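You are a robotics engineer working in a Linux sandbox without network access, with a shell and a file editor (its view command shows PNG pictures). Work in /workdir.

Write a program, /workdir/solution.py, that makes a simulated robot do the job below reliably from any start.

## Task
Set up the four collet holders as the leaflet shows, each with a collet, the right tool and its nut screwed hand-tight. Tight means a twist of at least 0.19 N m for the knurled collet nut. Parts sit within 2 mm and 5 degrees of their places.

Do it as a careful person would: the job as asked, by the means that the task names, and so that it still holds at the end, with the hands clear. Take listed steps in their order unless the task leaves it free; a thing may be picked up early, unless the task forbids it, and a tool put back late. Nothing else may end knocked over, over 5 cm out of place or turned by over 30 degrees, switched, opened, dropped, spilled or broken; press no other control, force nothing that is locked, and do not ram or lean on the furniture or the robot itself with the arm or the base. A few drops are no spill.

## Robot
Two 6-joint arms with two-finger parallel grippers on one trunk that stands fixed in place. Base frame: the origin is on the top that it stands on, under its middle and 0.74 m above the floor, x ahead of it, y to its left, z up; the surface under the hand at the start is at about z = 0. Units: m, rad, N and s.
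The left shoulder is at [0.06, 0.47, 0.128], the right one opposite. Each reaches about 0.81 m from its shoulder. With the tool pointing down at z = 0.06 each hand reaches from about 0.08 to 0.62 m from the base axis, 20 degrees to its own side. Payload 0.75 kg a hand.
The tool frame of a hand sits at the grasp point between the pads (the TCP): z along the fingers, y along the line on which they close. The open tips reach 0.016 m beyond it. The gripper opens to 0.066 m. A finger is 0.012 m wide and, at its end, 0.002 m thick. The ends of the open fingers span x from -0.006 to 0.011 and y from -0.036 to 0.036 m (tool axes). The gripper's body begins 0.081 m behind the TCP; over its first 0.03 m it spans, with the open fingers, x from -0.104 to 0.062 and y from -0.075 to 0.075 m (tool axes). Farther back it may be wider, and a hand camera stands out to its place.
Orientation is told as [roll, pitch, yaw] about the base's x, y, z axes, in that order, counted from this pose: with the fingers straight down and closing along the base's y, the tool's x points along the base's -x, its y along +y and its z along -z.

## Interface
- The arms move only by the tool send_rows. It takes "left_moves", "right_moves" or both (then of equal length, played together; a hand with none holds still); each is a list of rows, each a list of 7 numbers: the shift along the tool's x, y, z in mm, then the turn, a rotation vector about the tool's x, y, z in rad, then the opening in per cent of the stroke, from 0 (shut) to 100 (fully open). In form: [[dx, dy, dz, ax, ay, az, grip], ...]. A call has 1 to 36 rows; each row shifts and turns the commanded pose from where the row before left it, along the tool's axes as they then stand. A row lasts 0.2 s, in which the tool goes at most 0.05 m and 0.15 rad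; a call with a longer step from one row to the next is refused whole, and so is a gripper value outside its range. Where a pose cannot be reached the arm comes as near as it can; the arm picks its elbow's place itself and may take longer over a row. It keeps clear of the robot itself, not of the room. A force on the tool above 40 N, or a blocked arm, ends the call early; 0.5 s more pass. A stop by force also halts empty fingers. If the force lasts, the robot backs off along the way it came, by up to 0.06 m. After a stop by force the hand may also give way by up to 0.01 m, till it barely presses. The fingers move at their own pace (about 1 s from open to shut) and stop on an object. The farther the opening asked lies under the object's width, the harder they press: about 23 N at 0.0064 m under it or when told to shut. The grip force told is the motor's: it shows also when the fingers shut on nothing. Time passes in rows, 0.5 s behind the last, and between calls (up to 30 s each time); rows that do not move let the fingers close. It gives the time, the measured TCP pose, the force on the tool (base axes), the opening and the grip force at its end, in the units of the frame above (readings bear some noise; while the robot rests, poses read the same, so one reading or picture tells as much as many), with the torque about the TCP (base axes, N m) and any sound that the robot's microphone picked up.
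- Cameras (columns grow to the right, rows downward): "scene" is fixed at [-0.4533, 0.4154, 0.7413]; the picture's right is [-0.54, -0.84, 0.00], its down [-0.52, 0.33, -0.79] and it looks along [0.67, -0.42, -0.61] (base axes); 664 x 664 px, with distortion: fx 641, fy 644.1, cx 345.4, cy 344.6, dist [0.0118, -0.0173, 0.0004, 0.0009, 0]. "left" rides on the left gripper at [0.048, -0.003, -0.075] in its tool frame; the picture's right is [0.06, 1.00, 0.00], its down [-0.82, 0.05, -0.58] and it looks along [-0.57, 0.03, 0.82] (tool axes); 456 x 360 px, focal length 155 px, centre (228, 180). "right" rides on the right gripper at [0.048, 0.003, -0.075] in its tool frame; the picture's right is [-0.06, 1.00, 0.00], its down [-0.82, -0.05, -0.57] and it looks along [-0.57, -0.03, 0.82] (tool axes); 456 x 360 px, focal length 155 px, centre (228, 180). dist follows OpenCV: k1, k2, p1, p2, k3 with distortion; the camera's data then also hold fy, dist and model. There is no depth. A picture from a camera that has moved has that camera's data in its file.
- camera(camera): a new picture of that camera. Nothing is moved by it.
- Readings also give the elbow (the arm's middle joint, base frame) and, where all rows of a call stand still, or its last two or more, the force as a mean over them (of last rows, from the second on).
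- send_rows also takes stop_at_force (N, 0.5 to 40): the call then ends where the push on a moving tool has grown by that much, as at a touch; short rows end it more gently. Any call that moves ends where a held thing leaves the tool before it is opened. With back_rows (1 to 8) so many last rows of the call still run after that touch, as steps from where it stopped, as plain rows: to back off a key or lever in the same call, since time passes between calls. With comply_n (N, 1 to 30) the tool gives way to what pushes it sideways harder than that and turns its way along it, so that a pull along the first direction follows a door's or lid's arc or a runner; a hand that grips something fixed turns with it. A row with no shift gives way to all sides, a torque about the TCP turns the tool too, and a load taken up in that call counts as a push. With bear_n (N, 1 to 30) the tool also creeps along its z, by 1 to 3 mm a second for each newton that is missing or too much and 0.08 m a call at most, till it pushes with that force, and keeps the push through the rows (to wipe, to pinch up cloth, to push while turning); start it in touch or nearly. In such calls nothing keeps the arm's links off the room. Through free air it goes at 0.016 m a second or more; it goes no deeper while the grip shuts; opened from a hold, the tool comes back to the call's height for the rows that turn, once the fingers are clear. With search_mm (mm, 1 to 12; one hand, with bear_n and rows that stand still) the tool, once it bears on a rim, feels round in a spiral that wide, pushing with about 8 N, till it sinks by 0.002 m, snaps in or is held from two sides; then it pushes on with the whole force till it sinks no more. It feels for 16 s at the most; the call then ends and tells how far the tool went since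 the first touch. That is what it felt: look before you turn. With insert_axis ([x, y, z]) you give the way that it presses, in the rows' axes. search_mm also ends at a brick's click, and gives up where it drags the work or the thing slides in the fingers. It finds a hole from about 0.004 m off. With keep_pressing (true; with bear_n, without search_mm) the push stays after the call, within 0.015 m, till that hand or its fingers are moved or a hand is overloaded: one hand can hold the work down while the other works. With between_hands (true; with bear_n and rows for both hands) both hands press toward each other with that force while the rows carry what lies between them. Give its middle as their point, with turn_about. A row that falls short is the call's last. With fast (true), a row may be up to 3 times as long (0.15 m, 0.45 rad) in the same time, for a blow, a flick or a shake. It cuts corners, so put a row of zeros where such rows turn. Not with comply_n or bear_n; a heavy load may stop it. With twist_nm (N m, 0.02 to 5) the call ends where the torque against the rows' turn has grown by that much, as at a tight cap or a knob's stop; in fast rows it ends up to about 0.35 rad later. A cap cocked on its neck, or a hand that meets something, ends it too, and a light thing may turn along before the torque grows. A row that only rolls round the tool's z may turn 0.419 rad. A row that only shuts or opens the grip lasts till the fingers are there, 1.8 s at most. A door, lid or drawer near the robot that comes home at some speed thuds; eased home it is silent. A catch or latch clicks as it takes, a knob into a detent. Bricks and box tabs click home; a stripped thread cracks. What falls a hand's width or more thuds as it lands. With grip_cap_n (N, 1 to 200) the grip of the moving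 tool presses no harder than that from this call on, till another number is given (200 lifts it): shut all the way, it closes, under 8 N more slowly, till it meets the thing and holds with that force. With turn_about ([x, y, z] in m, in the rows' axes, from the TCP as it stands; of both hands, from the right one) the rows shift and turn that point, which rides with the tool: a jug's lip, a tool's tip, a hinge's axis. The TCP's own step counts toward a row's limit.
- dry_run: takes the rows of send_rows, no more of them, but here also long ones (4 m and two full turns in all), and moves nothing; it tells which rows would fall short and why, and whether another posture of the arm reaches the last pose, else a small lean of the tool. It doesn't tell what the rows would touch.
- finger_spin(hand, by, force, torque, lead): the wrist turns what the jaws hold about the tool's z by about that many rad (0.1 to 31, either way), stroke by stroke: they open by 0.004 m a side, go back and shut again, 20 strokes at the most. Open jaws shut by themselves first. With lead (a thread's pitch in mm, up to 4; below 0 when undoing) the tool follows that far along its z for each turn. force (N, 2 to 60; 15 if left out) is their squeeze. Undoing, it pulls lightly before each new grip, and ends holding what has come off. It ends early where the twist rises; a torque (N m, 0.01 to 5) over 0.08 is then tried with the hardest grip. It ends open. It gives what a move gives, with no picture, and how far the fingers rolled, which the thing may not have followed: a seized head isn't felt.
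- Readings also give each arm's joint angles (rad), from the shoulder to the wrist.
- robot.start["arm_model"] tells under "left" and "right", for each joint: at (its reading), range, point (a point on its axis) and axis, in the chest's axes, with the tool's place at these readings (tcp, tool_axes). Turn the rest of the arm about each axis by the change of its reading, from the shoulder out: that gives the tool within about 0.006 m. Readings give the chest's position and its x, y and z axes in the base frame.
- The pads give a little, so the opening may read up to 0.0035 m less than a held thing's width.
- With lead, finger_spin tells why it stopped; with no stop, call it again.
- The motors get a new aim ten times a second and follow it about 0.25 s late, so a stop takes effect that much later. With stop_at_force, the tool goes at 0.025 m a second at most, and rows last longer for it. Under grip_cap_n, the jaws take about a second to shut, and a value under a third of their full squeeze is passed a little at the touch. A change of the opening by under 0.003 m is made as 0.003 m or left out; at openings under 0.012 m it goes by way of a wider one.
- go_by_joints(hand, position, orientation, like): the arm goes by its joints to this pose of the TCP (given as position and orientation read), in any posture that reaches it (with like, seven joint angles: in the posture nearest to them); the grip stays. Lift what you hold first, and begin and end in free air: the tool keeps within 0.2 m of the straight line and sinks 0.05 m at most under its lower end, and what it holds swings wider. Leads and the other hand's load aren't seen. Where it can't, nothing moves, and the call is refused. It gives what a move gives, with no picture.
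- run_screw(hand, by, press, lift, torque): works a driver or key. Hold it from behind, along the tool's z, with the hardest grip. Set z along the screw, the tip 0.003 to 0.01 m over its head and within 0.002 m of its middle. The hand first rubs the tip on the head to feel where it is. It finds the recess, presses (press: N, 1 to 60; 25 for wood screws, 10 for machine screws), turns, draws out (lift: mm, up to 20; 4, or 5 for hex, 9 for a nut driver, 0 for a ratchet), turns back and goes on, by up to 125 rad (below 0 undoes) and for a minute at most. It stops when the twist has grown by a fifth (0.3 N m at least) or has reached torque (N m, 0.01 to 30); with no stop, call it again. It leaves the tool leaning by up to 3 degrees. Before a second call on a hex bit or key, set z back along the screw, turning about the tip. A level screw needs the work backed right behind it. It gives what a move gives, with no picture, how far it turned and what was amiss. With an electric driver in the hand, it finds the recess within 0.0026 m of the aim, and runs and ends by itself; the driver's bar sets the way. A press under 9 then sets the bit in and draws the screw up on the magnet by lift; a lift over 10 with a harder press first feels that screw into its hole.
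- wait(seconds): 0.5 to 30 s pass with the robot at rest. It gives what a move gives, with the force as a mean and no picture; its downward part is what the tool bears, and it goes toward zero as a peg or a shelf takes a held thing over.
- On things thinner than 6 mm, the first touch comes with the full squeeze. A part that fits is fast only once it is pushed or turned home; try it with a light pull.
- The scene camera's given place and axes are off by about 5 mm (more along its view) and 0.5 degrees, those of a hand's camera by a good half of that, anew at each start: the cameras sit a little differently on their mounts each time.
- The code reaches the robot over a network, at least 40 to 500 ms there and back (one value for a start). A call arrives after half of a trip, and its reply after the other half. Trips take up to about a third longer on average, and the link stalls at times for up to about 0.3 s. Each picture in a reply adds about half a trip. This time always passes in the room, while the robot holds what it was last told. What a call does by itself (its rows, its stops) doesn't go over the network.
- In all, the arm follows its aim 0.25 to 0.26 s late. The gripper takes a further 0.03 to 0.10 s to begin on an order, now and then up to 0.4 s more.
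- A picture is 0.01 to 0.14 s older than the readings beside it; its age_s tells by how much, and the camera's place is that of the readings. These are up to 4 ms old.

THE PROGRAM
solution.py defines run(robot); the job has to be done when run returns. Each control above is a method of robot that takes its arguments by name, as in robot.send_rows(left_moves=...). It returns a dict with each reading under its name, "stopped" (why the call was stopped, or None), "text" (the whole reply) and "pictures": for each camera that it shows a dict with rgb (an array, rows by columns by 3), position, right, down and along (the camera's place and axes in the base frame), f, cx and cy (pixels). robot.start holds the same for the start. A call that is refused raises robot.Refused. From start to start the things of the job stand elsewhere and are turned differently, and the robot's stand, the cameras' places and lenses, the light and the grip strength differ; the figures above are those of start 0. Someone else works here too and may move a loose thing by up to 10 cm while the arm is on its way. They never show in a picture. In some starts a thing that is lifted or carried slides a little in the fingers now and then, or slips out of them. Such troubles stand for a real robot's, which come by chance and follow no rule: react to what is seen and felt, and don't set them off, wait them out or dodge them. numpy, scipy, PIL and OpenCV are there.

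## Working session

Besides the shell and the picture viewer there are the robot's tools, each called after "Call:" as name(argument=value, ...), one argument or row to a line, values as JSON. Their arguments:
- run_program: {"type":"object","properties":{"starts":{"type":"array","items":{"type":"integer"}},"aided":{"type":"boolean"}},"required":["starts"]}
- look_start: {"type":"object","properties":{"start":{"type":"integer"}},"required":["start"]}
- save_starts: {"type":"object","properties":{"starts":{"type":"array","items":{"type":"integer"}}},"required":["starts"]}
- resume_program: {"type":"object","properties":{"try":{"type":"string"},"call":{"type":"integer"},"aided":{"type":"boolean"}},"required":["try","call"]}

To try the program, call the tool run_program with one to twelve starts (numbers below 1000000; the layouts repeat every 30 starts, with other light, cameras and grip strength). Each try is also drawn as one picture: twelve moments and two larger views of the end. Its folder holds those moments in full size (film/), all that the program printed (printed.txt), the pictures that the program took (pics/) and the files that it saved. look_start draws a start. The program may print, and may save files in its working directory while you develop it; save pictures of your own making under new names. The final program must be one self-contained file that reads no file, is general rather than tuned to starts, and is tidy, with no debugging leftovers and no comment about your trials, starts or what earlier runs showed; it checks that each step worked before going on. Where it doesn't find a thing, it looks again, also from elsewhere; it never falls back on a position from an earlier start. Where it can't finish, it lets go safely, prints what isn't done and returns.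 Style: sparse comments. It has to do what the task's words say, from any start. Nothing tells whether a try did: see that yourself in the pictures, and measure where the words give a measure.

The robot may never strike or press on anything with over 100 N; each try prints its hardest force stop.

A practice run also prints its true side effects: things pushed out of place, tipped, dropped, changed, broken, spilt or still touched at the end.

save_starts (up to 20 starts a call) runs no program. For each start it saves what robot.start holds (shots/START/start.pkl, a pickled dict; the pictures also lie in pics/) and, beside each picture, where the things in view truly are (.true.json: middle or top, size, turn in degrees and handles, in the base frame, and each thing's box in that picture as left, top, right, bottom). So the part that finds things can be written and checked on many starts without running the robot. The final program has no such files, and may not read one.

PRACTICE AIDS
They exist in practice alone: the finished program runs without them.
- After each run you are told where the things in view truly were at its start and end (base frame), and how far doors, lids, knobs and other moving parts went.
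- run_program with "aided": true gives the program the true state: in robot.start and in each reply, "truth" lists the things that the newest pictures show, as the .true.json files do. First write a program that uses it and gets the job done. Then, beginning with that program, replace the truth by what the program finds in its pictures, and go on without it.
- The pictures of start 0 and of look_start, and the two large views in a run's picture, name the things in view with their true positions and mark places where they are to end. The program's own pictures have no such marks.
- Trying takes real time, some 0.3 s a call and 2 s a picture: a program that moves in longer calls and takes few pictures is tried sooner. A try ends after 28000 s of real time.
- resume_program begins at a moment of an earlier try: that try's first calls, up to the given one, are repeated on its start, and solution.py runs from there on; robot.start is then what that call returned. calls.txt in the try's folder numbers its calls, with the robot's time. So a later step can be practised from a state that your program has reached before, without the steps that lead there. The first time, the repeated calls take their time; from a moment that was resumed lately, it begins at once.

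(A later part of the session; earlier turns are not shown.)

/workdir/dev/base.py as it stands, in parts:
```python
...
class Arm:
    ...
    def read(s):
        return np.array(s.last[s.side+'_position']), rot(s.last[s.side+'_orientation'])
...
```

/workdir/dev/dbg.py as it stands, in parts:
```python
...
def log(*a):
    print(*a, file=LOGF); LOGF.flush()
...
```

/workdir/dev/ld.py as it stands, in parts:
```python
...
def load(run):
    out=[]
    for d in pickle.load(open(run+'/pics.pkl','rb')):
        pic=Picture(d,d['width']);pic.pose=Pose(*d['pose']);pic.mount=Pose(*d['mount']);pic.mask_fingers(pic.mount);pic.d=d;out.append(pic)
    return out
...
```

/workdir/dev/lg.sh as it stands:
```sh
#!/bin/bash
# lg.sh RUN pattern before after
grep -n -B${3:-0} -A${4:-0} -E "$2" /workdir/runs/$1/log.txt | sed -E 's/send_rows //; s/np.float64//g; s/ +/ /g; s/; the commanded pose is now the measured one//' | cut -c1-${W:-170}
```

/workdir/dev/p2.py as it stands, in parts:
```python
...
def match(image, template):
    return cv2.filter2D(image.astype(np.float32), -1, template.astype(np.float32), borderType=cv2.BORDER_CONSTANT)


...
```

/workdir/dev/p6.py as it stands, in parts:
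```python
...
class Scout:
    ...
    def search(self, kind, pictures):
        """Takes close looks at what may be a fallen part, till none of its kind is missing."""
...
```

```bash
cd /workdir && W=150 dev/lg.sh 019_start16 'PLAN silver' 0 175 | grep -vE "lower z|#[0-9]+ [lr] 1 " | head -120
```

```text
462:PLAN silver spot drill 0 right posture 0 stop None lean 45 at [ 415.18 -240.29 7.16] take [ 57.64 0. -45. ] put [-21.65 0. -45. ] gaps 38 13
463- #359 r 32 t 434.5 p [ 423.4 -247.9 143. ] F [0.3, 0.2, 3.2] w 0.0319 0.1 tw 0.16 
464- fit frame pic 360 score 0.75 seen 57 x [ 1.2 -1.7 -0.03 -6.01] sd [0.4 1. 0.86 5.92]
465-TRUTH located 1 spot drill centre-mine [ 2.48 5.13 -0.13] tilt 0 mine 0 at [0.417, -0.237, 0.043]
466- fit frame pic 360 score 0.21 seen 35 x [4.35 2.29 0.14] sd [0.48 1.36 0.96]
467- #361 r 2 t 436.2 p [ 423.1 -247.9 108.7] F [1.1, -1.0, 4.4] w 0.0319 0.0 tw 0.18 
468- #362 r 4 t 437.7 p [ 424.7 -247. 74.2] F [0.7, 0.8, 3.7] w 0.0319 0.1 tw 0.2 
469- fit frame pic 363 score 0.58 seen 66 x [ -0.97 -1.09 -1.45 -18.21] sd [0.3 0.41 0.22 6.46]
470-TRUTH located spot drill centre-mine [3.29 6.89 1.33] tilt 0 mine 0 at [0.417, -0.237, 0.043]
474- fit frame pic 367 score 0.50 seen 76 x [-1.19 0.16 1.22 5. ] sd [0.33 0.23 0.2 5.72]
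475-held [-2.5 0. -0.53] y 0.0 w 0.0108
476-TRUTH gripped spot drill centre-mine [1.6 5.55 0.11] tilt 2 mine 0 at [0.414, -0.238, 0.043]
477- #368 r 5 t 443.7 p [ 421.3 -249.6 114.6] F [1.0, 0.6, -5.2] w 0.0108 33.0 tw -0.18 
478-HOLD silver spot drill 0.0 score 0.41
479-TRUTH lifted spot drill centre-mine [ 0.48 5.73 -0.21] tilt 2 mine 1 at [0.413, -0.238, 0.085]
480- #371 r 23 t 450.1 p [325.8 161.5 156.8] F [-4.8, -15.9, -2.6] w 0.0108 33.1 tw -0.06 
481-HOLD silver spot drill -0.2 score -0.04
482-TRUTH hold spot drill centre-mine [-0.62 0.63 -0.13] tilt 1 mine 2 at [0.331, 0.168, 0.133]
483- fit rack pic 372 score 0.55 seen 50 x [-0.97 0.19 -0.22 1.64 2.89 -0.16] sd [0.76 0.45 0.94 5.17 5.62 5.48]
487-HOLD silver spot drill -0.2 score -0.03
488-TRUTH hold spot drill centre-mine [-2.14 0.63 0.44] tilt 1 mine 1 at [0.333, 0.17, 0.131]
489- fit rack pic 376 score 0.53 seen 46 x [ 0.68 -0.87 0.07 -1.5 -0.66 -0.63] sd [0.76 0.48 0.92 5.1 5.57 5.55]
491-TRUTH over spot drill centre-mine [-1.84 1.29 0.87] tilt 2 mine 0 at [0.334, 0.171, 0.133]
507-BLOCKED at 0.08540919582945242
508- #386 r 3 t 464.8 p [329.1 161.1 154.8] F [-2.0, -5.3, -4.9] w 0.0108 33.1 tw 0.04 
510-HOLD silver spot drill -0.2 score -0.07
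511-TRUTH hold spot drill centre-mine [-1.56 1.07 1.95] tilt 1 mine 0 at [0.336, 0.173, 0.133]
512- fit rack pic 388 score 0.47 seen 42 x [ 0.17 -1.3 -0.66 -1.56 0.05 -0.92] sd [0.81 0.55 1. 5.19 5.69 5.65]
519-TRUTH over spot drill centre-mine [-0.95 0.26 0.53] tilt 1 mine 0 at [0.336, 0.172, 0.129]
531-BLOCKED at 0.08737715168215388
532- #401 r 2 t 479.2 p [331.2 165.8 158.9] F [-0.3, -0.5, 0.5] w 0.0108 32.9 tw -0.05 
538-HOLD silver spot drill -0.2 score -0.03
539-TRUTH hold spot drill centre-mine [-0.75 1.23 0.77] tilt 2 mine 0 at [0.333, 0.169, 0.132]
540- fit rack pic 407 score 0.55 seen 47 x [ 0.03 -0.56 -0.08 -1.04 0.46 -0.34] sd [0.75 0.46 0.92 5.02 5.5 5.53]
543-TRUTH over spot drill centre-mine [-1.61 0.66 0.81] tilt 2 mine 0 at [0.333, 0.169, 0.133]
555-BLOCKED at 0.08547243410286859
556- #416 r 3 t 493.6 p [329.4 161.3 151.8] F [0.0, -1.0, -4.4] w 0.0108 33.1 tw 0.04 
559-HOLD silver spot drill -0.2 score -0.06
560-TRUTH hold spot drill centre-mine [-1.06 0.23 -0.28] tilt 1 mine 0 at [0.333, 0.172, 0.133]
561- fit rack pic 419 score 0.50 seen 44 x [-0.19 -0.19 0.65 0.41 0.16 -0.5 ] sd [0.79 0.5 0.95 5.28 5.65 5.65]
568-TRUTH over spot drill centre-mine [-1.03 -0.05 -0.19] tilt 1 mine 0 at [0.335, 0.17, 0.125]
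575- #429 r 3 t 506.4 p [330.4 162.9 135.6] F [2.3, 8.1, 1.7] w 0.0108 33.3 tw -0.05 
577- #430 r 3 t 507.7 p [330.5 163.4 132.2] F [1.0, 2.4, 2.3] w 0.0108 32.9 tw -0.05 
579- #431 r 3 t 509.0 p [330.8 163.6 124.9] F [0.4, 0.5, 3.4] w 0.0108 33.3 tw -0.07 
581- #432 r 2 t 510.2 p [330.7 163.3 118.2] F [0.1, 0.0, 4.3] w 0.0108 32.9 tw -0.09 
584-HOLD silver spot drill 0.0 score -0.14
585-TRUTH hold spot drill centre-mine [-1.29 0.89 1.42] tilt 1 mine 0 at [0.336, 0.17, 0.102]
586- fit rack pic 434 score 0.55 seen 62 x [ 0.74 -0.8 -1.24 -1.16 4.07 2.89] sd [0.57 0.35 0.75 4.96 4.97 4.49]
587-ERR silver spot drill right lean 45 [0.37 0.57] tilt [ 0.09 -0.02] z 57.6
590-HOLD silver spot drill -7.0 score -0.21
591-SLID silver spot drill -7.0
592-REGRIP foot 74.2
593-TROUBLE silver spot drill 0 the silver spot drill does not sink home
594- #439 r 23 t 521.3 p [ 421.3 -252.3 123.6] F [0.5, -0.6, 3.2] w 0.0103 33.5 tw 0.16 
595-HOLD silver spot drill 17.8 score -0.20
596-SLID silver spot drill 17.8
597-TRUTH hold spot drill centre-mine [ 1.62 7.93 -3.18] tilt 12 mine 1 at [0.415, -0.238, 0.074]
598- fit rack pic 440 score 0.71 seen 39 x [ 0.09 -0.35 -1. -1.68 -0.56 -1.74] sd [1.42 1.82 1.2 6.46 7.23 8.14]
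600-HOLD silver spot drill 17.8 score -0.22
601-TRUTH hold spot drill centre-mine [ 1.52 8.65 -1.85] tilt 12 mine 0 at [0.413, -0.235, 0.073]
602- fit rack pic 442 score 0.68 seen 41 x [-0.16 -0.75 -1.64 -2.43 -1.1 -1.45] sd [1.42 1.81 1.19 6.5 7.26 8.2 ]
603-TRUTH over spot drill centre-mine [ 1.52 8.65 -1.85] tilt 12 mine 0 at [0.413, -0.235, 0.073]
615-BLOCKED at 0.03398281245678615
616- #449 r 2 t 530.9 p [ 417. -249.9 117.8] F [1.5, 0.5, -5.6] w 0.0106 33.5 tw -0.18 
618-HOLD silver spot drill 17.8 score -0.23
619-TRUTH hold spot drill centre-mine [ 2.18 8.08 -2.44] tilt 13 mine 0 at [0.413, -0.234, 0.073]
620- fit rack pic 451 score 0.67 seen 41 x [-0.09 -0.71 -2.08 -2.77 -1.47 -1.56] sd [1.43 1.79 1.21 6.48 7.26 8.22]
627-TRUTH over spot drill centre-mine [ 1.01 8.5 -2.65] tilt 12 mine 1 at [0.412, -0.234, 0.07]
637-BLOCKED at 0.034477960540250124
--
841:PLAN silver spot drill 0 right posture 1 stop 1 lean -86 at [ 474. -306. 0.] take [-66.74 0. -4. ] put [ 0. 0. -4.] gaps 37 42
842- #638 r 22 t 769.8 p [ 474.4 -307.2 69.1] F [0.7, 1.3, 3.2] w 0.0317 0.1 tw 0.01 
843- #639 r 2 t 771.0 p [ 473.2 -304.6 32.3] F [1.0, 0.4, 3.2] w 0.0317 0.0 tw -0.01 
856-FLOOR -0.8
858-held [-0.02 -0. 2.21] y -2.0 w 0.0106
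859-TRUTH gripped spot drill centre-mine [3.1 4.63 0.77] tilt 90 mine 90 at [0.476, -0.3, 0.006]
860- #649 r 5 t 780.9 p [ 473.1 -301.3 56.1] F [1.8, 0.8, -6.2] w 0.0106 32.9 tw 0.01 
861-HOLD silver spot drill 0.0 score 0.01
862-TRUTH lifted spot drill centre-mine [1.19 4.09 0.48] tilt 90 mine 90 at [0.473, -0.301, 0.044]
863- #652 r 33 t 788.9 p [ 234.4 -190.1 81.7] F [0.8, 0.4, 2.3] w 0.0106 32.9 tw -0.06 
864- #653 r 3 t 790.2 p [ 238.2 -186.1 33.8] F [0.0, 0.7, 3.3] w 0.0106 32.8 tw 0.04 
875- #660 r 3 t 797.3 p [ 234.9 -184.6 66.1] F [1.7, 0.7, -6.3] w 0.0317 0.0 tw -0.02 
876- #663 r 13 t 801.6 p [ 223.6 -169.6 62.3] F [-3.0, -6.9, 0.3] w 0.0655 0.1 tw -0.02 
877-LYING silver spot drill score 0.91 [ 241. -191. 0.] -122.22251502070834
878-TRUTH noted spot drill centre-mine [ 3.53 2.04 -0. ] tilt 90 mine 90 at [0.242, -0.189, 0.006]
879- #666 r 29 t 809.1 p [ 303.1 -459.9 286.5] F [6.2, 0.3, 3.5] w 0.0655 0.0 tw -0.02 
880:PLAN silver spot drill 0 right posture 1 stop None lean -52 at [ 241. -191. 0.] take [ 0.79 0. -38. ] put [158.25 0. 52. ] gaps 33 16
881- #692 r 28 t 822.5 p [ 231.1 -217.9 67.7] F [0.4, 0.2, 3.2] w 0.0317 0.0 tw 0.05 
882- #693 r 2 t 823.6 p [ 234.1 -213.3 50.6] F [1.9, 0.0, 4.6] w 0.0317 0.1 tw -0.03 
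884-TROUBLE silver spot drill 0 the arm fell short
886- #696 r 3 t 826.8 p [ 227. -213.1 95.1] F [0.2, 2.2, -5.7] w 0.0317 0.1 tw -0.06 
887- #698 r 27 t 833.2 p [ 300.6 -460.5 278.2] F [-5.2, 1.1, -4.7] w 0.0317 0.1 tw -0.02 
888- #700 l 22 t 838.6 p [296.6 122.2 260.2] F [5.3, -9.8, 4.8] w 0.0658 0.1 tw 0.01 
889- #703 l 19 t 843.8 p [236.1 25.7 247.9] F [8.0, -16.8, 6.9] w 0.0658 0.0 tw -0.02 
890- #706 l 10 t 847.1 p [229.2 185.9 251.7] F [5.8, -7.7, 4.7] w 0.0658 0.0 tw 0.02 
891- #709 l 14 t 851.2 p [247.1 352.7 254.2] F [5.3, -4.1, 5.5] w 0.0658 0.2 tw 0.0 
892- #712 l 28 t 858.1 p [292.7 466.2 274.1] F [-0.8, -0.2, -2.0] w 0.0658 0.1 tw -0.01 
893- #714 r 21 t 863.9 p [ 290.8 -120.3 265.8] F [4.5, 9.5, 3.8] w 0.0655 0.1 tw -0.04 
894- #717 r 19 t 869.1 p [234.9 -21.8 249.4] F [6.1, 15.5, 6.3] w 0.0655 0.1 tw 0.02 
895- #720 r 10 t 872.4 p [ 230.8 -180. 256. ] F [5.1, 6.5, 4.3] w 0.0655 0.2 tw 0.01 
896- #723 r 13 t 876.3 p [ 252.8 -346.3 248.2] F [5.3, 2.8, 3.2] w 0.0655 0.1 tw -0.02 
897-leaflet (array([490., -10., 0.]), (4.0)) rack [338.03 50.04 -4.6 ]
898- fit frame pic 724 score 0.85 seen 97 x [ 0.08 0.89 0.56 -2.51] sd [0.6 0.26 1.02 5.93]
899-block 0.032 [ 378. -248. 0.] -29.999999999999996 [ 378.08 -247.11 0.56]
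900- fit frame pic 724 score 0.84 seen 99 x [-5.87 0.43 -1.2 33.87] sd [0.55 0.58 1.4 7.74]
901-block 0.02 [182. 312. 0.] -14.999999999999998 [176.13 312.43 -1.2 ]
902- fit frame pic 724 score 0.84 seen 66 x [-1.45 -2.3 0.27] sd [0.27 0.27 0.96]
903-TRUTH noted knurled collet nut centre-mine [-0.6 -2.9 -0.27] tilt 0 mine 0 at [0.253, 0.091, 0.012]
904- fit frame pic 724 score 0.81 seen 63 x [-3.97 -1.36 0.16] sd [0.39 0.28 0.97]
905-TRUTH noted knurled collet nut centre-mine [ 0.71 -2.11 -0.16] tilt 0 mine 0 at [0.19, -0.066, 0.012]
906- fit frame pic 724 score 0.86 seen 65 x [-5.63 -3.37 0.28] sd [0.42 0.28 0.97]
907-TRUTH noted knurled collet nut centre-mine [ 0.59 -2.83 -0.28] tilt 0 mine 0 at [0.162, 0.044, 0.012]
908- fit frame pic 724 score 0.81 seen 37 x [-1.82 6.08 0.19] sd [0.36 0.36 0.99]
909-TRUTH noted knurled collet nut centre-mine [-0.22 -2.27 -0.19] tilt 0 mine 0 at [0.187, 0.126, 0.012]
910- fit frame pic 724 score 0.30 seen 66 x [-3.35 0.45 -0.06] sd [0.93 0.99 0.98]
911- fit frame pic 724 score 0.31 seen 66 x [-5.35 -2.23 -0.26] sd [0.76 0.92 0.97]
912- fit frame pic 724 score 0.18 seen 65 x [ 3.37 -5.35 0.23] sd [1.3 0.58 0.98]
913- fit frame pic 724 score 0.22 seen 66 x [-0.39 -4.23 0.35] sd [0.9 1.24 0.95]
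914- fit frame pic 724 score 0.26 seen 40 x [-3.64 3.84 0.03] sd [0.81 0.84 1. ]
915- fit frame pic 724 score 0.17 seen 40 x [-3.36 4.1 0.04] sd [1.05 1.23 1. ]
```

```bash
cd /workdir && sed -n '568,594p' runs/019_start16/log.txt | sed -E 's/send_rows //; s/ +/ /g' | cut -c1-150; grep -E "^HOLD silver" runs/019_*/log.txt | awk -F: '{split($2,a," "); s[$1]=s[$1]" "a[5]"/"a[7]} END{for(k in s) print substr(k,10,8), s[k]}' | cut -c1-220
```

```text
TRUTH over spot drill centre-mine [-1.03 -0.05 -0.19] tilt 1 mine 0 at [0.335, 0.17, 0.125]
 #426 r 1 t 503.2 p [330.1 163.4 147.7] F [5.4, 19.4, 1.4] w 0.0108 33.1 tw -0.08 
 lower z 87.7 push 1.5 off [ 1.09 -2. ] tilt [ 0.58 -0.11]
 #427 r 1 t 504.1 p [330.2 163.6 145.2] F [4.9, 19.1, 0.7] w 0.0108 33.1 tw -0.02 
 lower z 84.8 push 1.6 off [ 2.45 -2.48] tilt [ 0.56 -0.05]
 #428 r 1 t 505.0 p [330.2 162.7 139.7] F [7.7, 21.3, 0.5] w 0.0108 33.1 tw -0.08 
 lower z 79.2 push 0.0 off [ 1.13 -2.49] tilt [ 0.44 -0.26]
 #429 r 3 t 506.4 p [330.4 162.9 135.6] F [2.3, 8.1, 1.7] w 0.0108 33.3 tw -0.05 
 lower z 76.4 push 5.2 off [ 1.37 -2.21] tilt [ 0.28 -0.07]
 #430 r 3 t 507.7 p [330.5 163.4 132.2] F [1.0, 2.4, 2.3] w 0.0108 32.9 tw -0.05 
 lower z 71.5 push 8.3 off [ 1.42 -1.92] tilt [0.26 0.01]
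 #431 r 3 t 509.0 p [330.8 163.6 124.9] F [0.4, 0.5, 3.4] w 0.0108 33.3 tw -0.07 
 lower z 65.0 push 9.8 off [ 1.46 -1.05] tilt [-0. 0.1]
 #432 r 2 t 510.2 p [330.7 163.3 118.2] F [0.1, 0.0, 4.3] w 0.0108 32.9 tw -0.09 
 lower z 57.6 push 10.4 off [ 2.44 -1.96] tilt [0.05 0.14]
 #433 r 1 t 511.1 p [331.2 163. 124.8] F [-3.0, -9.7, -4.5] w 0.0108 32.8 tw 0.05 
HOLD silver spot drill 0.0 score -0.14
TRUTH hold spot drill centre-mine [-1.29 0.89 1.42] tilt 1 mine 0 at [0.336, 0.17, 0.102]
 fit rack pic 434 score 0.55 seen 62 x [ 0.74 -0.8 -1.24 -1.16 4.07 2.89] sd [0.57 0.35 0.75 4.96 4.97 4.49]
ERR silver spot drill right lean 45 [0.37 0.57] tilt [ 0.09 -0.02] z 57.6
 #435 r 1 t 513.4 p [331.4 164.2 126.2] F [0.8, 4.5, 0.0] w 0.0319 0.0 tw 0.03 
 #436 r 1 t 514.8 p [331.7 164.1 126.3] F [2.0, 6.4, -0.7] w 0.0103 33.2 tw -0.02 
HOLD silver spot drill -7.0 score -0.21
SLID silver spot drill -7.0
REGRIP foot 74.2
TROUBLE silver spot drill 0 the silver spot drill does not sink home
 #439 r 23 t 521.3 p [ 421.3 -252.3 123.6] F [0.5, -0.6, 3.2] w 0.0103 33.5 tw 0.16 
start5/l  0.0/0.33 0.8/0.01 0.8/0.08 0.5/0.06 0.2/-0.03 1.5/-0.25
start16/  0.0/0.41 -0.2/-0.04 -0.2/-0.03 -0.2/-0.07 -0.2/-0.03 -0.2/-0.06 0.0/-0.14 -7.0/-0.21 17.8/-0.20 17.8/-0.22 17.8/-0.23 17.8/-0.21 17.5/-0.21 17.8/-0.21 17.2/-0.25 17.2/-0.22 17.5/-0.21 0.0/0.01 0.5/0.40 0.8/0.01
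start3/l  0.0/0.47 0.0/0.10 0.2/0.09 0.0/0.18 1.8/-0.18
start29/  0.0/0.22 0.0/-0.28 0.2/-0.14 0.0/-0.07 0.5/-0.15
start2/l  0.0/0.36 0.5/-0.36 -12.0/-0.33 -0.2/-0.26 0.2/-0.32
start11/  0.0/0.37 1.0/-0.14 0.2/-0.06 0.2/0.10 3.0/0.13
start8/l  0.0/0.17 0.0/-0.29 0.0/-0.27 0.2/-0.10 1.0/-0.05
start28/  0.0/0.19 0.2/-0.00 0.2/0.10 0.2/0.06
start19/  0.0/0.02 -0.2/-0.17 1.5/-0.36 0.5/-0.27 1.5/-0.26
start18/  0.2/0.20 0.2/-0.33 -0.8/-0.39 0.5/-0.42 0.8/-0.50
start6/l  0.0/0.30 0.0/0.19 0.0/0.18 -0.5/0.15 3.5/0.08
```

```bash
cd /workdir && grep -hE "^ERR" runs/019_*/log.txt | sed -E 's/ +/ /g' | sort | cut -c1-100 | awk '{k=$2; if ($2!="collet" && $2!="nut") print}' ; grep -E "^PLAN" runs/019_*/log.txt | grep -oE "PLAN [a-z]+ .*lean -?[0-9]+" | awk '{print $2, $(NF-6), $NF}' | sort | uniq -c | sort -k2,2 -k4,4n | awk '{printf "%s:%s:%s:%s  ", $2,$3,$4,$1}'
```

```text
ERR black reamer right lean 0 [ 0.01 -0.27] tilt [0.16 0.03] z 50.3
ERR black reamer right lean 0 [ 0.04 -0.93] tilt [0.25 0.63] z 49.7
ERR black reamer right lean 0 [ 0.41 -0.71] tilt [0.11 0.5 ] z 50.1
ERR black reamer right lean 0 [ 0.49 -0.83] tilt [0.23 0.58] z 49.5
ERR black reamer right lean 0 [ 0.8 -0.72] tilt [0.23 0.3 ] z 48.2
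ERR black reamer right lean 0 [ 1.17 -0.08] tilt [-0.09 0.05] z 46.3
ERR black reamer right lean 0 [-0.06 -0.49] tilt [0.37 0.34] z 50.2
ERR black reamer right lean 0 [-0.35 -0.41] tilt [-0.27 0.17] z 49.7
ERR black reamer right lean 0 [-0.5 -0.63] tilt [0.53 0.17] z 49.8
ERR black reamer right lean 0 [-0.83 0.25] tilt [-0.04 0.26] z 48.7
ERR black reamer right lean 0 [-0.84 -0.48] tilt [ 0. -0.17] z 49.1
ERR black reamer right lean 0 [-6.46 -8.76] tilt [ 0.44 -0.03] z 47.6
ERR black reamer right lean 46 [-1.52 2.43] tilt [-0.9 -0.21] z 51.7
ERR brown countersink right lean 0 [ 0.11 -0. ] tilt [0.07 0.07] z 48.2
ERR brown countersink right lean 0 [-0.07 0.42] tilt [0.18 0.03] z 47.9
ERR brown countersink right lean 0 [-0.16 0.51] tilt [ 0.26 -0.25] z 49.1
ERR brown countersink right lean 0 [-0.49 0.27] tilt [0.28 0.13] z 48.2
ERR brown countersink right lean 0 [-0.73 -0.11] tilt [ 0.14 -0.2 ] z 49.3
ERR brown countersink right lean 0 [-0.97 -0.18] tilt [0.22 0.29] z 48.2
ERR brown countersink right lean 0 [-1.12 -2.7 ] tilt [-0.09 -0.17] z 49.2
ERR brown countersink right lean 0 [-1.16 0.34] tilt [0.26 0.46] z 48.1
ERR brown countersink right lean 0 [-1.54 -0.47] tilt [0.45 0.28] z 49.3
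ERR brown countersink right lean 0 [1.09 0.43] tilt [-0.02 0.65] z 50.2
ERR brown countersink right lean 0 [1.27 0.44] tilt [-0. 0.55] z 49.6
ERR brown countersink right lean 10 [-1.91 1.51] tilt [-0.49 -0.12] z 48.4
ERR gold twist drill right lean 0 [-0.16 0.2 ] tilt [0.14 0.22] z 50.0
ERR gold twist drill right lean 0 [-0.39 -1.13] tilt [-0.25 -0.49] z 50.2
ERR gold twist drill right lean 0 [-0.45 -0.79] tilt [0.5 0.13] z 49.5
ERR gold twist drill right lean 0 [-0.69 0.13] tilt [-0.31 0.02] z 48.0
ERR gold twist drill right lean 0 [-1. 0.36] tilt [-0.14 0.01] z 48.3
ERR gold twist drill right lean 10 [-1.06 -0.22] tilt [-0.54 -0.33] z 46.3
ERR gold twist drill right lean 10 [-1.96 0.2 ] tilt [-0.02 0.05] z 50.0
ERR gold twist drill right lean 10 [0.27 0.62] tilt [-0.36 -0.08] z 47.2
ERR gold twist drill right lean 20 [ 0.54 -1.05] tilt [0.15 0.42] z 46.2
ERR gold twist drill right lean 20 [-0.77 -0.21] tilt [-0.27 -0.27] z 48.3
ERR gold twist drill right lean 20 [0.45 0.03] tilt [0.09 0.31] z 48.5
ERR gold twist drill right lean 30 [ 0.36 -0.26] tilt [-0.09 -0.38] z 49.7
ERR silver spot drill right lean 20 [ 0.65 -0.74] tilt [ 0.09 -0.06] z 49.9
ERR silver spot drill right lean 20 [-0.21 -0.34] tilt [-0.28 -0.14] z 49.0
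ERR silver spot drill right lean 20 [-0.63 0.07] tilt [ 0.09 -0.07] z 48.2
ERR silver spot drill right lean 20 [-0.84 -0.12] tilt [-0.22 -0.18] z 45.9
ERR silver spot drill right lean 30 [ 0.17 -1.11] tilt [0.58 0.32] z 48.6
ERR silver spot drill right lean 30 [ 1.11 -0.06] tilt [-0.44 -0.09] z 48.5
ERR silver spot drill right lean 30 [-0.34 -0.54] tilt [-0.1 -0.18] z 48.3
ERR silver spot drill right lean 30 [-1.16 -0.14] tilt [0.11 0.09] z 67.7
ERR silver spot drill right lean 30 [-1.5 -0.29] tilt [-0.03 -0.32] z 47.0
ERR silver spot drill right lean 38 [-0.27 0.48] tilt [0.07 0.59] z 59.1
ERR silver spot drill right lean 45 [0.37 0.57] tilt [ 0.09 -0.02] z 57.6
ERR silver spot drill right lean 46 [ 1.14 -0.88] tilt [ 0.17 -0.45] z 48.9
black:right:-46:1  black:right:-0:12  brown:right:-0:11  brown:right:10:1  collet:left:-20:1  collet:left:-10:2  collet:left:-0:30  collet:right:10:2  collet:left:10:6  collet:right:20:3  collet:left:20:7  collet:left:30:2  collet:left:38:2  gold:right:-0:5  gold:right:10:3  gold:right:20:3  gold:right:30:1  nut:left:-10:3  nut:right:-10:4  nut:left:-0:20  nut:right:-0:23  nut:right:30:6  silver:right:-86:1  silver:right:-52:1  silver:right:-46:1  silver:right:20:4  silver:right:30:5  silver:right:38:1  silver:right:45:1  silver:right:94:1  
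```

```bash
cd /workdir && sed -n '880,886p' runs/019_start16/log.txt | sed -E 's/send_rows //; s/ +/ /g' | cut -c1-150; echo; W=140 dev/lg.sh 019_start28 'TROUBLE black' 92 0 | grep -vE "fit rack|fit frame" | grep -vE "#[0-9]+ r 1 " | head -75
```

```text
PLAN silver spot drill 0 right posture 1 stop None lean -52 at [ 241. -191. 0.] take [ 0.79 0. -38. ] put [158.25 0. 52. ] gaps 33 16
 #692 r 28 t 822.5 p [ 231.1 -217.9 67.7] F [0.4, 0.2, 3.2] w 0.0317 0.0 tw 0.05 
 #693 r 2 t 823.6 p [ 234.1 -213.3 50.6] F [1.9, 0.0, 4.6] w 0.0317 0.1 tw -0.03 
 #694 r 1 t 824.5 p [ 233. -212.6 49.7] F [1.0, -0.5, 4.2] w 0.0317 0.0 tw -0.03 
TROUBLE silver spot drill 0 the arm fell short
 #695 r 1 t 825.5 p [ 232.9 -212.7 49.5] F [2.1, -0.5, 4.2] w 0.0317 0.1 tw -0.04 
 #696 r 3 t 826.8 p [ 227. -213.1 95.1] F [0.2, 2.2, -5.7] w 0.0317 0.1 tw -0.06 

315-TRUTH hold reamer centre-mine [-4.35 -1.4 5. ] tilt 1 mine 0 at [0.332, -0.121, 0.142]
320-TRUTH over reamer centre-mine [-4.77 -0.73 3.59] tilt 1 mine 0 at [0.331, -0.121, 0.139]
322- lower z 94.3 push 2.4 off [-0.75 1.87] tilt [-0.35 0.25]
324- lower z 89.8 push 0.9 off [ 0.43 -0.39] tilt [-0.1 0.2]
326- lower z 86.8 push 0.9 off [ 0.53 -0.26] tilt [-0.1 0.2]
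328- lower z 85.6 push 2.7 off [1.46 0.5 ] tilt [-0.29 0.42]
330- lower z 85.7 push 5.7 off [3.29 2.11] tilt [-0.7 0.74]
332-BLOCKED at 0.08565190995829958
333- #264 r 3 t 371.6 p [ 339.8 -123.5 157.5] F [-1.1, -1.1, -5.8] w 0.0105 21.4 tw -0.02 
335-HOLD black reamer -3.8 score -0.11
336-SLID black reamer -3.8
337-TRUTH hold reamer centre-mine [-5.79 -1.76 -1.08] tilt 4 mine 0 at [0.332, -0.122, 0.14]
345-TRUTH over reamer centre-mine [-5.59 -2.07 -1.18] tilt 4 mine 1 at [0.334, -0.121, 0.137]
347- lower z 91.7 push 2.0 off [-0.67 -0.02] tilt [0.13 0.01]
349- lower z 89.2 push 2.5 off [-0.11 0.78] tilt [-0.12 0.06]
351- lower z 89.2 push 5.5 off [2.78 1.52] tilt [-0.53 0.38]
353-BLOCKED at 0.08916391018130718
354- #277 r 2 t 385.0 p [ 342.4 -122.3 155.3] F [-0.9, -1.8, -5.1] w 0.0105 22.3 tw -0.02 
357-HOLD black reamer -4.0 score -0.29
358-TRUTH hold reamer centre-mine [-6.06 -2.58 -0.5 ] tilt 8 mine 0 at [0.328, -0.122, 0.138]
363-TRUTH over reamer centre-mine [-6.36 -1.37 0.04] tilt 8 mine 0 at [0.328, -0.122, 0.135]
365- lower z 93.3 push 1.8 off [-0.59 0.34] tilt [-0.19 0.1 ]
367- lower z 90.0 push 1.5 off [-0.61 -0.49] tilt [0.01 0.08]
369- lower z 90.0 push 4.5 off [1.21 1.43] tilt [-0.41 0.47]
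371-BLOCKED at 0.08998065685506738
372- #288 r 2 t 396.2 p [ 336.3 -123.1 155.2] F [-0.4, -1.4, -5.3] w 0.0105 21.7 tw 0.0 
374-HOLD black reamer -2.0 score -0.35
375-TRUTH hold reamer centre-mine [-6.59 -0.75 -0.73] tilt 13 mine 0 at [0.329, -0.119, 0.136]
377-TRUTH over reamer centre-mine [-6.64 -1.08 -0.92] tilt 13 mine 0 at [0.329, -0.119, 0.136]
379- lower z 94.9 push 1.5 off [0.77 1.8 ] tilt [-0.3 0.09]
381- lower z 90.8 push 0.3 off [-0.09 -0.54] tilt [ 0.12 -0.02]
383- lower z 89.9 push 2.4 off [-0.2 -0.29] tilt [ 0.04 -0.03]
385- lower z 87.2 push 2.8 off [-0.28 -0.4 ] tilt [-0.01 0.01]
387- lower z 84.8 push 3.4 off [-0.76 -0.16] tilt [-0.12 -0.05]
389- lower z 82.0 push 3.6 off [-0.48 0.2 ] tilt [-0.03 -0.12]
390- #297 r 3 t 405.8 p [ 338.4 -119.3 137.3] F [0.3, 1.7, 4.8] w 0.0105 22.0 tw -0.01 
391- lower z 74.1 push 3.7 off [-0.12 0.66] tilt [-0.12 -0.05]
392- #298 r 3 t 407.2 p [ 338. -119.3 129. ] F [-1.0, 0.9, 4.7] w 0.0105 21.6 tw -0.01 
393- lower z 65.2 push 2.8 off [-0.48 0.21] tilt [-0.03 -0.12]
394- #299 r 3 t 408.6 p [ 335.1 -118.3 121.9] F [-1.5, 0.2, 6.0] w 0.0105 21.7 tw 0.04 
395- lower z 58.6 push 4.2 off [-3.41 0.91] tilt [-0.1 -0.21]
396- #300 r 2 t 409.9 p [ 332.4 -115.8 114.3] F [-1.4, 2.7, 6.7] w 0.0105 22.2 tw 0.05 
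397- lower z 50.7 push 4.3 off [-6.16 3.73] tilt [-0.34 -0.24]
399- lower z 47.6 push 2.9 off [-7.24 4.53] tilt [-0.43 -0.17]
400-HOLD black reamer -10.5 score -0.30
401-SLID black reamer -10.5
402-TRUTH hold reamer centre-mine [-9.3 -1.1 -6.85] tilt 29 mine 0 at [0.319, -0.115, 0.088]
404-ERR black reamer right lean 0 [-6.46 -8.76] tilt [ 0.44 -0.03] z 47.6
407:TROUBLE black reamer 3 the black reamer slipped out
```

```bash
cd /workdir && sed -n '286,316p' runs/019_start28/log.txt | sed -E 's/send_rows //; s/ +/ /g' | cut -c1-150; python3 - <<'E'
import pickle,numpy as np
np.set_printoptions(suppress=True,precision=3,linewidth=200)
M=pickle.load(open('runs/019_start16/moves.pkl','rb'))
for m in M:
    if 692<=m[5]<=695: print(m[5],'aim0',m[1],'q0',m[2],'\n    aim',m[3][0],'q',m[4])
E
```

```text
 #228 l 24 t 328.5 p [298.2 471.5 280.3] F [4.4, -1.8, 2.0] w 0.0444 0.1 tw 0.09 
PLAN black reamer 3 right posture 0 stop None lean -0 at [ 393.81 -283.21 9.33] take [-73.86 0. 0. ] put [-36.57 0. 0. ] gaps 28 27
 #234 r 21 t 336.2 p [ 393. -282.7 147.2] F [1.1, 1.3, 3.5] w 0.0318 0.1 tw 0.03 
 fit frame pic 235 score 0.75 seen 67 x [-0.61 0.03 -2.18 7.24] sd [0.34 0.38 0.97 7.66]
TRUTH located 1 reamer centre-mine [-1.22 0.95 0.35] tilt 0 mine 0 at [0.391, -0.284, 0.048]
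 #236 r 2 t 338.1 p [ 392. -288.5 110.6] F [1.5, 1.4, 3.5] w 0.0318 0.1 tw 0.03 
 #237 r 4 t 339.8 p [ 394.3 -287.6 74.4] F [1.7, 1.1, 3.7] w 0.0318 0.0 tw -0.01 
 fit frame pic 238 score 0.75 seen 55 x [ 3.16 -1.41 -3.27 -8.55] sd [0.3 0.31 0.53 7.13]
TRUTH located reamer centre-mine [-4.62 2.15 3.61] tilt 0 mine 0 at [0.391, -0.284, 0.048]
 #239 r 1 t 341.4 p [ 395.4 -289.2 70. ] F [1.6, 0.5, 4.1] w 0.0318 0.0 tw -0.07 
 #240 r 1 t 342.4 p [ 396.4 -289.6 69.5] F [-3.0, -1.0, 2.2] w 0.0318 0.1 tw -0.05 
 #241 r 1 t 343.4 p [ 396.5 -289.7 69.5] F [-4.6, -2.5, 0.2] w 0.0318 0.1 tw -0.01 
 #242 r 1 t 344.4 p [ 395.1 -289.3 69.9] F [-6.8, -4.2, -1.6] w 0.0318 0.1 tw 0.04 
 #243 r 1 t 345.5 p [ 396.1 -289.6 71.1] F [-7.5, -3.3, -1.2] w 0.0318 0.1 tw -0.01 
 #244 r 1 t 346.9 p [ 396.6 -289.8 71.2] F [-6.7, -3.2, 0.5] w 0.0105 22.2 tw -0.04 
 fit frame pic 245 score 0.76 seen 43 x [-0.99 0.77 -0.27 5.6 ] sd [0.27 0.26 0.92 5.79]
held [ 1.42 -0. 0.77] y -0.1 w 0.0105
TRUTH gripped reamer centre-mine [-3.52 1.47 3.89] tilt 0 mine 0 at [0.391, -0.284, 0.048]
 #246 r 5 t 349.3 p [ 395.3 -291.5 116.4] F [0.3, 0.6, -5.9] w 0.0105 22.6 tw -0.01 
HOLD black reamer 0.0 score 0.17
TRUTH lifted reamer centre-mine [-3.42 0.84 4.81] tilt 1 mine 0 at [0.39, -0.286, 0.094]
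 #249 r 22 t 355.5 p [ 340.4 -120.2 191.2] F [2.9, 4.6, 3.5] w 0.0105 22.1 tw -0.05 
HOLD black reamer 0.2 score 0.02
TRUTH hold reamer centre-mine [-5.15 -1.11 0.62] tilt 1 mine 0 at [0.332, -0.12, 0.165]
 fit rack pic 250 score 0.69 seen 262 x [ 1.13 -0.12 1.56 0.4 -5.1 -1.77] sd [0.24 0.27 0.43 3.32 4.69 1.58]
 #251 r 2 t 357.9 p [ 341.3 -122.1 161.3] F [0.9, 2.4, 3.2] w 0.0105 22.4 tw -0.04 
 #252 r 1 t 358.9 p [ 340.9 -122.7 160.5] F [-2.2, -2.0, -5.7] w 0.0105 22.6 tw 0.0 
 #253 r 1 t 360.0 p [ 340.5 -121.2 165.3] F [0.1, -0.1, -5.8] w 0.0105 22.1 tw -0.02 
HOLD black reamer 0.2 score 0.08
TRUTH hold reamer centre-mine [-4.35 -1.4 5. ] tilt 1 mine 0 at [0.332, -0.121, 0.142]
 fit rack pic 254 score 0.69 seen 229 x [-0.33 -0.27 -1.82 -2.04 -5.16 1.1 ] sd [0.22 0.26 0.38 3.06 4.39 1.49]
692 aim0 [-0.021 -0.425  1.8    0.078  1.706  0.023] q0 [-0.017 -0.407  1.782  0.072  1.703  0.021] 
    aim [ 0.978 -0.299  2.653  0.159  0.117 -0.074] q [ 0.956 -0.314  2.653  0.211  0.131 -0.169]
693 aim0 [ 0.978 -0.299  2.653  0.159  0.117 -0.074] q0 [ 0.956 -0.314  2.653  0.211  0.131 -0.169] 
    aim [ 0.998 -0.149  2.68  -0.204 -0.086  0.326] q [ 0.972 -0.23   2.665  0.216  0.026 -0.134]
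694 aim0 [ 0.998 -0.149  2.68  -0.204 -0.086  0.326] q0 [ 0.972 -0.23   2.665  0.216  0.026 -0.134] 
    aim [ 1.002 -0.082  2.695 -0.568 -0.184  0.687] q [ 0.977 -0.227  2.669  0.216  0.016 -0.127]
695 aim0 [ 0.977 -0.227  2.669  0.216  0.016 -0.127] q0 [ 0.977 -0.227  2.669  0.216  0.016 -0.127] 
    aim [ 0.977 -0.227  2.669  0.216  0.016 -0.127] q [ 0.977 -0.227  2.669  0.215  0.016 -0.127]
```

```bash
cd /workdir && cat > dev/an10.py <<'E'
import re,glob,sys,numpy as np
np.set_printoptions(suppress=True,precision=1,linewidth=200)
def vec(s): return np.array([float(v) for v in re.findall(r'-?\d+\.?\d*(?:e-?\d+)?',s)])
rows=[]
for f in sorted(glob.glob('runs/%s_*/log.txt'%sys.argv[1])):
    L=open(f).read().split('\n'); cur=None
    for i,l in enumerate(L):
        if l.startswith('PLAN'):
            cur=dict(run=f.split('/')[1][9:],kind=l.split()[1],lean=int(re.search(r'lean (-?\d+)',l).group(1)),fits=[],T={},blocked=0,post=int(re.search(r'posture (\d)',l).group(1))); rows.append(cur); last=None
        if cur is None: continue
        if l.startswith('  fit frame'):
            last=(float(re.search(r'score (\S+)',l).group(1)),vec(re.search(r'x \[(.*?)\]',l).group(1)))
            if 'gripped' not in cur['T']: cur['fits'].append((int(l.split()[3]),)+last)
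        m=re.match(r'TRUTH (located 1|located|gripped|hold|over) .*centre-mine \[(.*?)\]',l)
        if m and m.group(1) not in cur['T']: cur['T'][m.group(1)]=vec(m.group(2))
        if l.startswith('BLOCKED'): cur['blocked']+=1
        if l.startswith('ERR') and 'err' not in cur: cur['err']=vec(re.search(r'\[(.*?)\]',l).group(1))
sel=sys.argv[2]
for r in rows:
    if (sel=='tool' and r['kind'] not in('collet','nut') or r['kind']==sel) and r['post']==0 and 'over' in r['T']:
        F={}
        for n,s,x in r['fits']: F.setdefault(n,(s,x))
        F=list(F.values())
        if len(sys.argv)>3 and not r['blocked']: continue
        print(r['run'].ljust(2),r['kind'][:4],'%3d'%r['lean'],' '.join('%.2f%s'%(s,x[:3]) for s,x in F),'zerr %.1f %.1f %.1f'%tuple(r['T'][k][2] for k in('located 1','located','gripped')),'over',r['T']['over'],'B'*r['blocked'])
E
python3 dev/an10.py 019 tool | sed -E 's/ +/ /g; s/\[ /[/g'
```

```text
11 blac 0 0.84[0.8 0.9 1.1] 0.74[-0.1 -1.1 -2.2] 0.75[-0.2 0.6 -0.1] zerr -2.4 -0.2 -1.1 over [1.5 0.3 -0.3] 
11 brow 0 0.89[0.9 -0.6 1.9] 0.77[-0.8 -0. -1.9] 0.79[0.3 0.1 0. ] zerr -2.0 -0.1 -0.1 over [0.8 0.2 0.4] 
11 silv 20 0.89[-0.1 -0.8 1. ] 0.75[0.1 0.1 -1. ] 0.78[-0.6 -0.4 -0.4] zerr -1.7 -0.6 -0.3 over [-2.5 -0.1 0.3] 
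11 gold 0 0.89[0.6 0.7 -0. ] 0.82[-0.5 0. -0.1] 0.83[0.2 -0. 0.2] zerr 0.3 0.4 0.1 over [-1. -0.7 0.9] 
16 blac 0 0.82[-0.2 0.4 0.1] 0.72[-0.5 -0.7 -0.8] 0.73[0.5 -0.2 -0.4] zerr -1.0 -0.2 0.1 over [0.7 1.3 1.7] 
16 brow 10 0.81[-0.3 -0.4 0.3] 0.75[-0.2 0.2 -0. ] 0.74[0.1 -0.4 -0.5] zerr -0.2 -0.2 -0.7 over [0.9 0.4 0.4] BB
16 silv 45 0.75[1.2 -1.7 -0. ] 0.58[-1. -1.1 -1.4] 0.50[-1.2 0.2 1.2] zerr -0.1 1.3 0.1 over [-1.8 1.3 0.9] BBBBBBBBBBB
16 gold 30 0.83[-0.4 -0.1 -1.4] 0.63[-1.2 -0.3 -0.1] 0.63[0. -0.2 -0.9] zerr 0.5 0.5 1.4 over [-1.9 0.6 1.3] 
18 blac 0 0.82[1.2 0.3 1.1] 0.75[0.1 -0.2 -0.7] 0.75[-0.1 0.2 -0. ] zerr -0.5 0.2 -0.8 over [-0.9 -0.7 -0.7] 
18 brow 0 0.90[-1. 0.4 0.4] 0.78[0.1 0.1 -0.4] 0.79[-0.3 0.1 -0.5] zerr -0.1 0.3 0.8 over [0.7 0.7 0.8] BB
18 silv 20 0.88[0.8 0.2 1.1] 0.77[0.5 0.2 -0.5] 0.80[-1.1 -0.9 -1.3] zerr -0.8 -0.3 1.0 over [0.8 -0.2 0.5] 
18 gold 0 0.91[1.3 0.3 2.2] 0.86[0. 0.3 -0.9] 0.86[0.1 -0.1 -0.1] zerr -0.8 0.1 0.2 over [0.6 -0.4 -0.3] 
19 blac 0 0.81[-2.5 -0.3 -0.9] 0.68[0.8 -0.1 -0.7] 0.72[0.2 0.2 0.1] zerr -0.2 0.4 0.3 over [-0.6 0.1 -0.8] 
19 brow 0 0.83[-0.6 -0.1 1.1] 0.71[0.2 0.1 -1.6] 0.68[-0.2 0.3 -0.8] zerr -0.8 0.8 1.6 over [0.1 0.1 -0.5] 
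19 silv 30 0.76[0.4 -0.3 1.3] 0.71[-0.1 -0.4 -0.1] 0.71[0.4 0.5 -0.6] zerr -0.2 -0.1 0.5 over [-0. -0.2 -1.4] 
19 gold 10 0.76[-0.8 -0.1 1.2] 0.72[-0.1 -0.5 -1.3] 0.69[0.3 -0.2 -0.1] zerr -0.2 1.1 1.2 over [1.7 0.3 -0.8] BB
2 blac 0 0.86[-0.5 0. -0.5] 0.70[0.6 -0. -0.3] 0.65[0. 0.2 -0.2] zerr -0.1 0.2 0.4 over [-0.4 0.4 1.2] 
2 brow 0 0.87[-0. 0. 2.2] 0.82[0.3 0.1 -1.3] 0.84[-0.2 -0.7 -0.5] zerr -1.8 -0.5 -0.1 over [0.7 -0.2 -0.5] BBB
2 silv 38 0.78[-1.3 0.3 0.1] 0.67[-0. -0.1 -0.9] 0.72[0.1 0.3 -0.1] zerr -0.7 0.2 0.3 over [-0.8 -0. -11.9] 
2 gold 20 0.88[0.2 0.4 -0.1] 0.73[0.2 -0.6 0.1] 0.72[0.3 -0.1 0.2] zerr 0.9 0.8 0.6 over [-0.7 0.5 1.1] 
24 blac 0 0.86[-0.7 0.3 -0. ] 0.70[0.7 -0.5 -1.4] 0.61[0.2 0.5 0.3] zerr -0.9 0.5 0.2 over [-1.2 -0.2 0. ] 
24 brow 0 0.88[0.2 -0.6 2.1] 0.81[-0.2 -0.2 -1.4] 0.84[0.4 0.3 0.4] zerr -1.9 -0.6 -1.0 over [-0.7 0.7 -0.7] 
24 gold 0 0.90[-2.2 0.6 0.4] 0.82[0.8 -0.8 -1.5] 0.89[-0.1 -0.3 0.3] zerr -1.4 0.1 -1.2 over [-1. -0. -0.1] 
28 blac 0 0.75[-0.6 0. -2.2] 0.75[3.2 -1.4 -3.3] 0.76[-1. 0.8 -0.3] zerr 0.3 3.6 3.9 over [-4.8 -0.7 3.6] BBB
28 brow 0 0.87[-0. 1.1 -0.5] 0.80[0.3 -0.6 -0.6] 0.80[0.5 0. 0.1] zerr -0.8 -0.2 -0.3 over [-0.1 -0.6 -0.3] 
28 silv 30 0.88[0.1 0.4 0.3] 0.72[0.1 0.1 -0.7] 0.74[0.3 0.6 -0.4] zerr -1.1 -0.4 -0.1 over [-1.7 -0.8 -0.6] 
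28 gold 20 0.93[-1.4 -0.7 0.7] 0.82[-0.5 -0.6 -1.1] 0.83[0. 0.2 -0.6] zerr -0.3 0.8 1.4 over [0.9 -0.4 -0.4] 
29 blac 0 0.88[2.1 -0.4 -0.5] 0.71[-0.1 -0.3 -0.4] 0.70[0.1 -0.3 -0.5] zerr -0.6 -0.2 0.3 over [-0.8 0.4 -0.6] 
29 brow 0 0.93[0.4 0.6 1.8] 0.78[0.3 -0.3 -0.6] 0.76[-0.4 0.4 -0.3] zerr -1.5 -0.9 -0.6 over [0.5 -0.5 -0.7] 
29 silv 30 0.78[-0.6 1.2 -1.4] 0.76[1.8 -1.2 1.2] 0.69[0.2 -0.2 -0.1] zerr 0.3 -0.9 -0.8 over [1.1 0.6 -1.1] 
29 gold 10 0.92[-2.4 0.2 -1.3] 0.86[0.5 -0.6 0. ] 0.82[-0. -0.4 -0.2] zerr 1.0 1.0 1.2 over [-0.3 -0.5 0.8] BB
3 blac 0 0.86[0.1 -0.7 0.2] 0.66[-0.6 -1.4 -0.9] 0.66[0.4 -0. -0.3] zerr -0.8 0.1 0.4 over [-2.2 0.6 1. ] 
3 brow 0 0.84[0.4 1.6 2.2] 0.79[0.1 -0.1 -1. ] 0.79[-0.3 -0.3 -0.4] zerr -1.8 -0.8 -0.5 over [-0.9 -0. -0.3] 
3 silv 20 0.82[-0.2 0.3 -0.6] 0.77[0.4 -0.8 -1.1] 0.74[-0.5 -0. -0.5] zerr -0.3 0.7 1.2 over [-0.6 -1.3 -0.6] 
3 gold 0 0.93[-0.5 1.1 1.7] 0.82[0.8 -0.9 -0.8] 0.87[-0.4 0.1 -0.1] zerr -0.0 0.7 0.8 over [-0.1 0.1 -1.2] 
5 blac 0 0.82[-0.1 0.7 0.1] 0.61[0.8 -0.2 -1.1] 0.59[-0.5 0.4 0.5] zerr -0.5 0.5 0.0 over [-1.5 -0. -1.2] 
5 brow 0 0.87[0.3 -0.3 1.7] 0.76[-0.2 -0.3 -1.4] 0.79[0.1 -0.4 -0.2] zerr -1.7 -0.3 -0.1 over [-0.5 -0.1 -0.7] 
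5 silv 30 0.72[1.8 -1.2 -3.6] 0.62[-2.5 1.3 2.3] 0.64[-0.1 -0.6 -0.2] zerr 3.0 0.8 1.0 over [1.4 0.8 -0.6] B
5 gold 10 0.84[0.6 2.7 -0.9] 0.67[0.3 -1.1 0.4] 0.67[-0.6 -0.3 -0.1] zerr 2.4 2.0 2.2 over [0.6 -0.6 1.2] 
6 blac 0 0.80[0.2 0.1 0.3] 0.79[-0.4 0.2 -0.3] 0.80[-0. 0. -0.4] zerr -0.5 -0.2 0.2 over [-1.2 -0.1 -0.8] 
6 brow 0 0.87[0.3 -1.4 1.6] 0.79[-0.3 0.5 -1.6] 0.82[0.5 0.3 -0.2] zerr -1.4 0.2 -0.6 over [-0.9 0.5 -0.4] 
6 silv 20 0.82[0.8 -0.9 1.3] 0.76[-0.2 -0.3 -1.2] 0.75[-0.5 -0.1 -0.3] zerr -1.4 -0.2 0.1 over [1.4 0. 0.4] 
6 gold 0 0.93[-2.1 1.1 -0.9] 0.92[0. 0.5 0.3] 0.88[-0.1 -0.6 -0.8] zerr 1.5 1.2 2.0 over [-0.2 0.4 1.3] 
8 blac 0 0.85[-0.5 -1.6 -0.4] 0.66[1.1 -0.5 -0.2] 0.62[-1.3 -0.4 -0.8] zerr -1.2 -0.9 -0.1 over [-1.2 -0.5 -0.5] 
8 brow 0 0.87[0.9 1.3 2.8] 0.75[0.2 -0.4 -0.2] 0.74[-0. -0.1 -1.2] zerr -2.9 -2.7 -1.5 over [0.8 -0.7 -1. ] 
8 silv 30 0.75[-1.3 1. -1.5] 0.66[0.6 -0.2 -0.1] 0.68[-0.5 -1.2 -0.6] zerr -0.6 -0.4 0.2 over [1.9 -0.9 0.6] 
8 gold 20 0.94[1.4 1.1 1.1] 0.83[-0.1 -1.2 -1.1] 0.82[0.3 0.3 0.2] zerr -0.4 0.7 0.5 over [-0.4 0.6 -0.4] 
```

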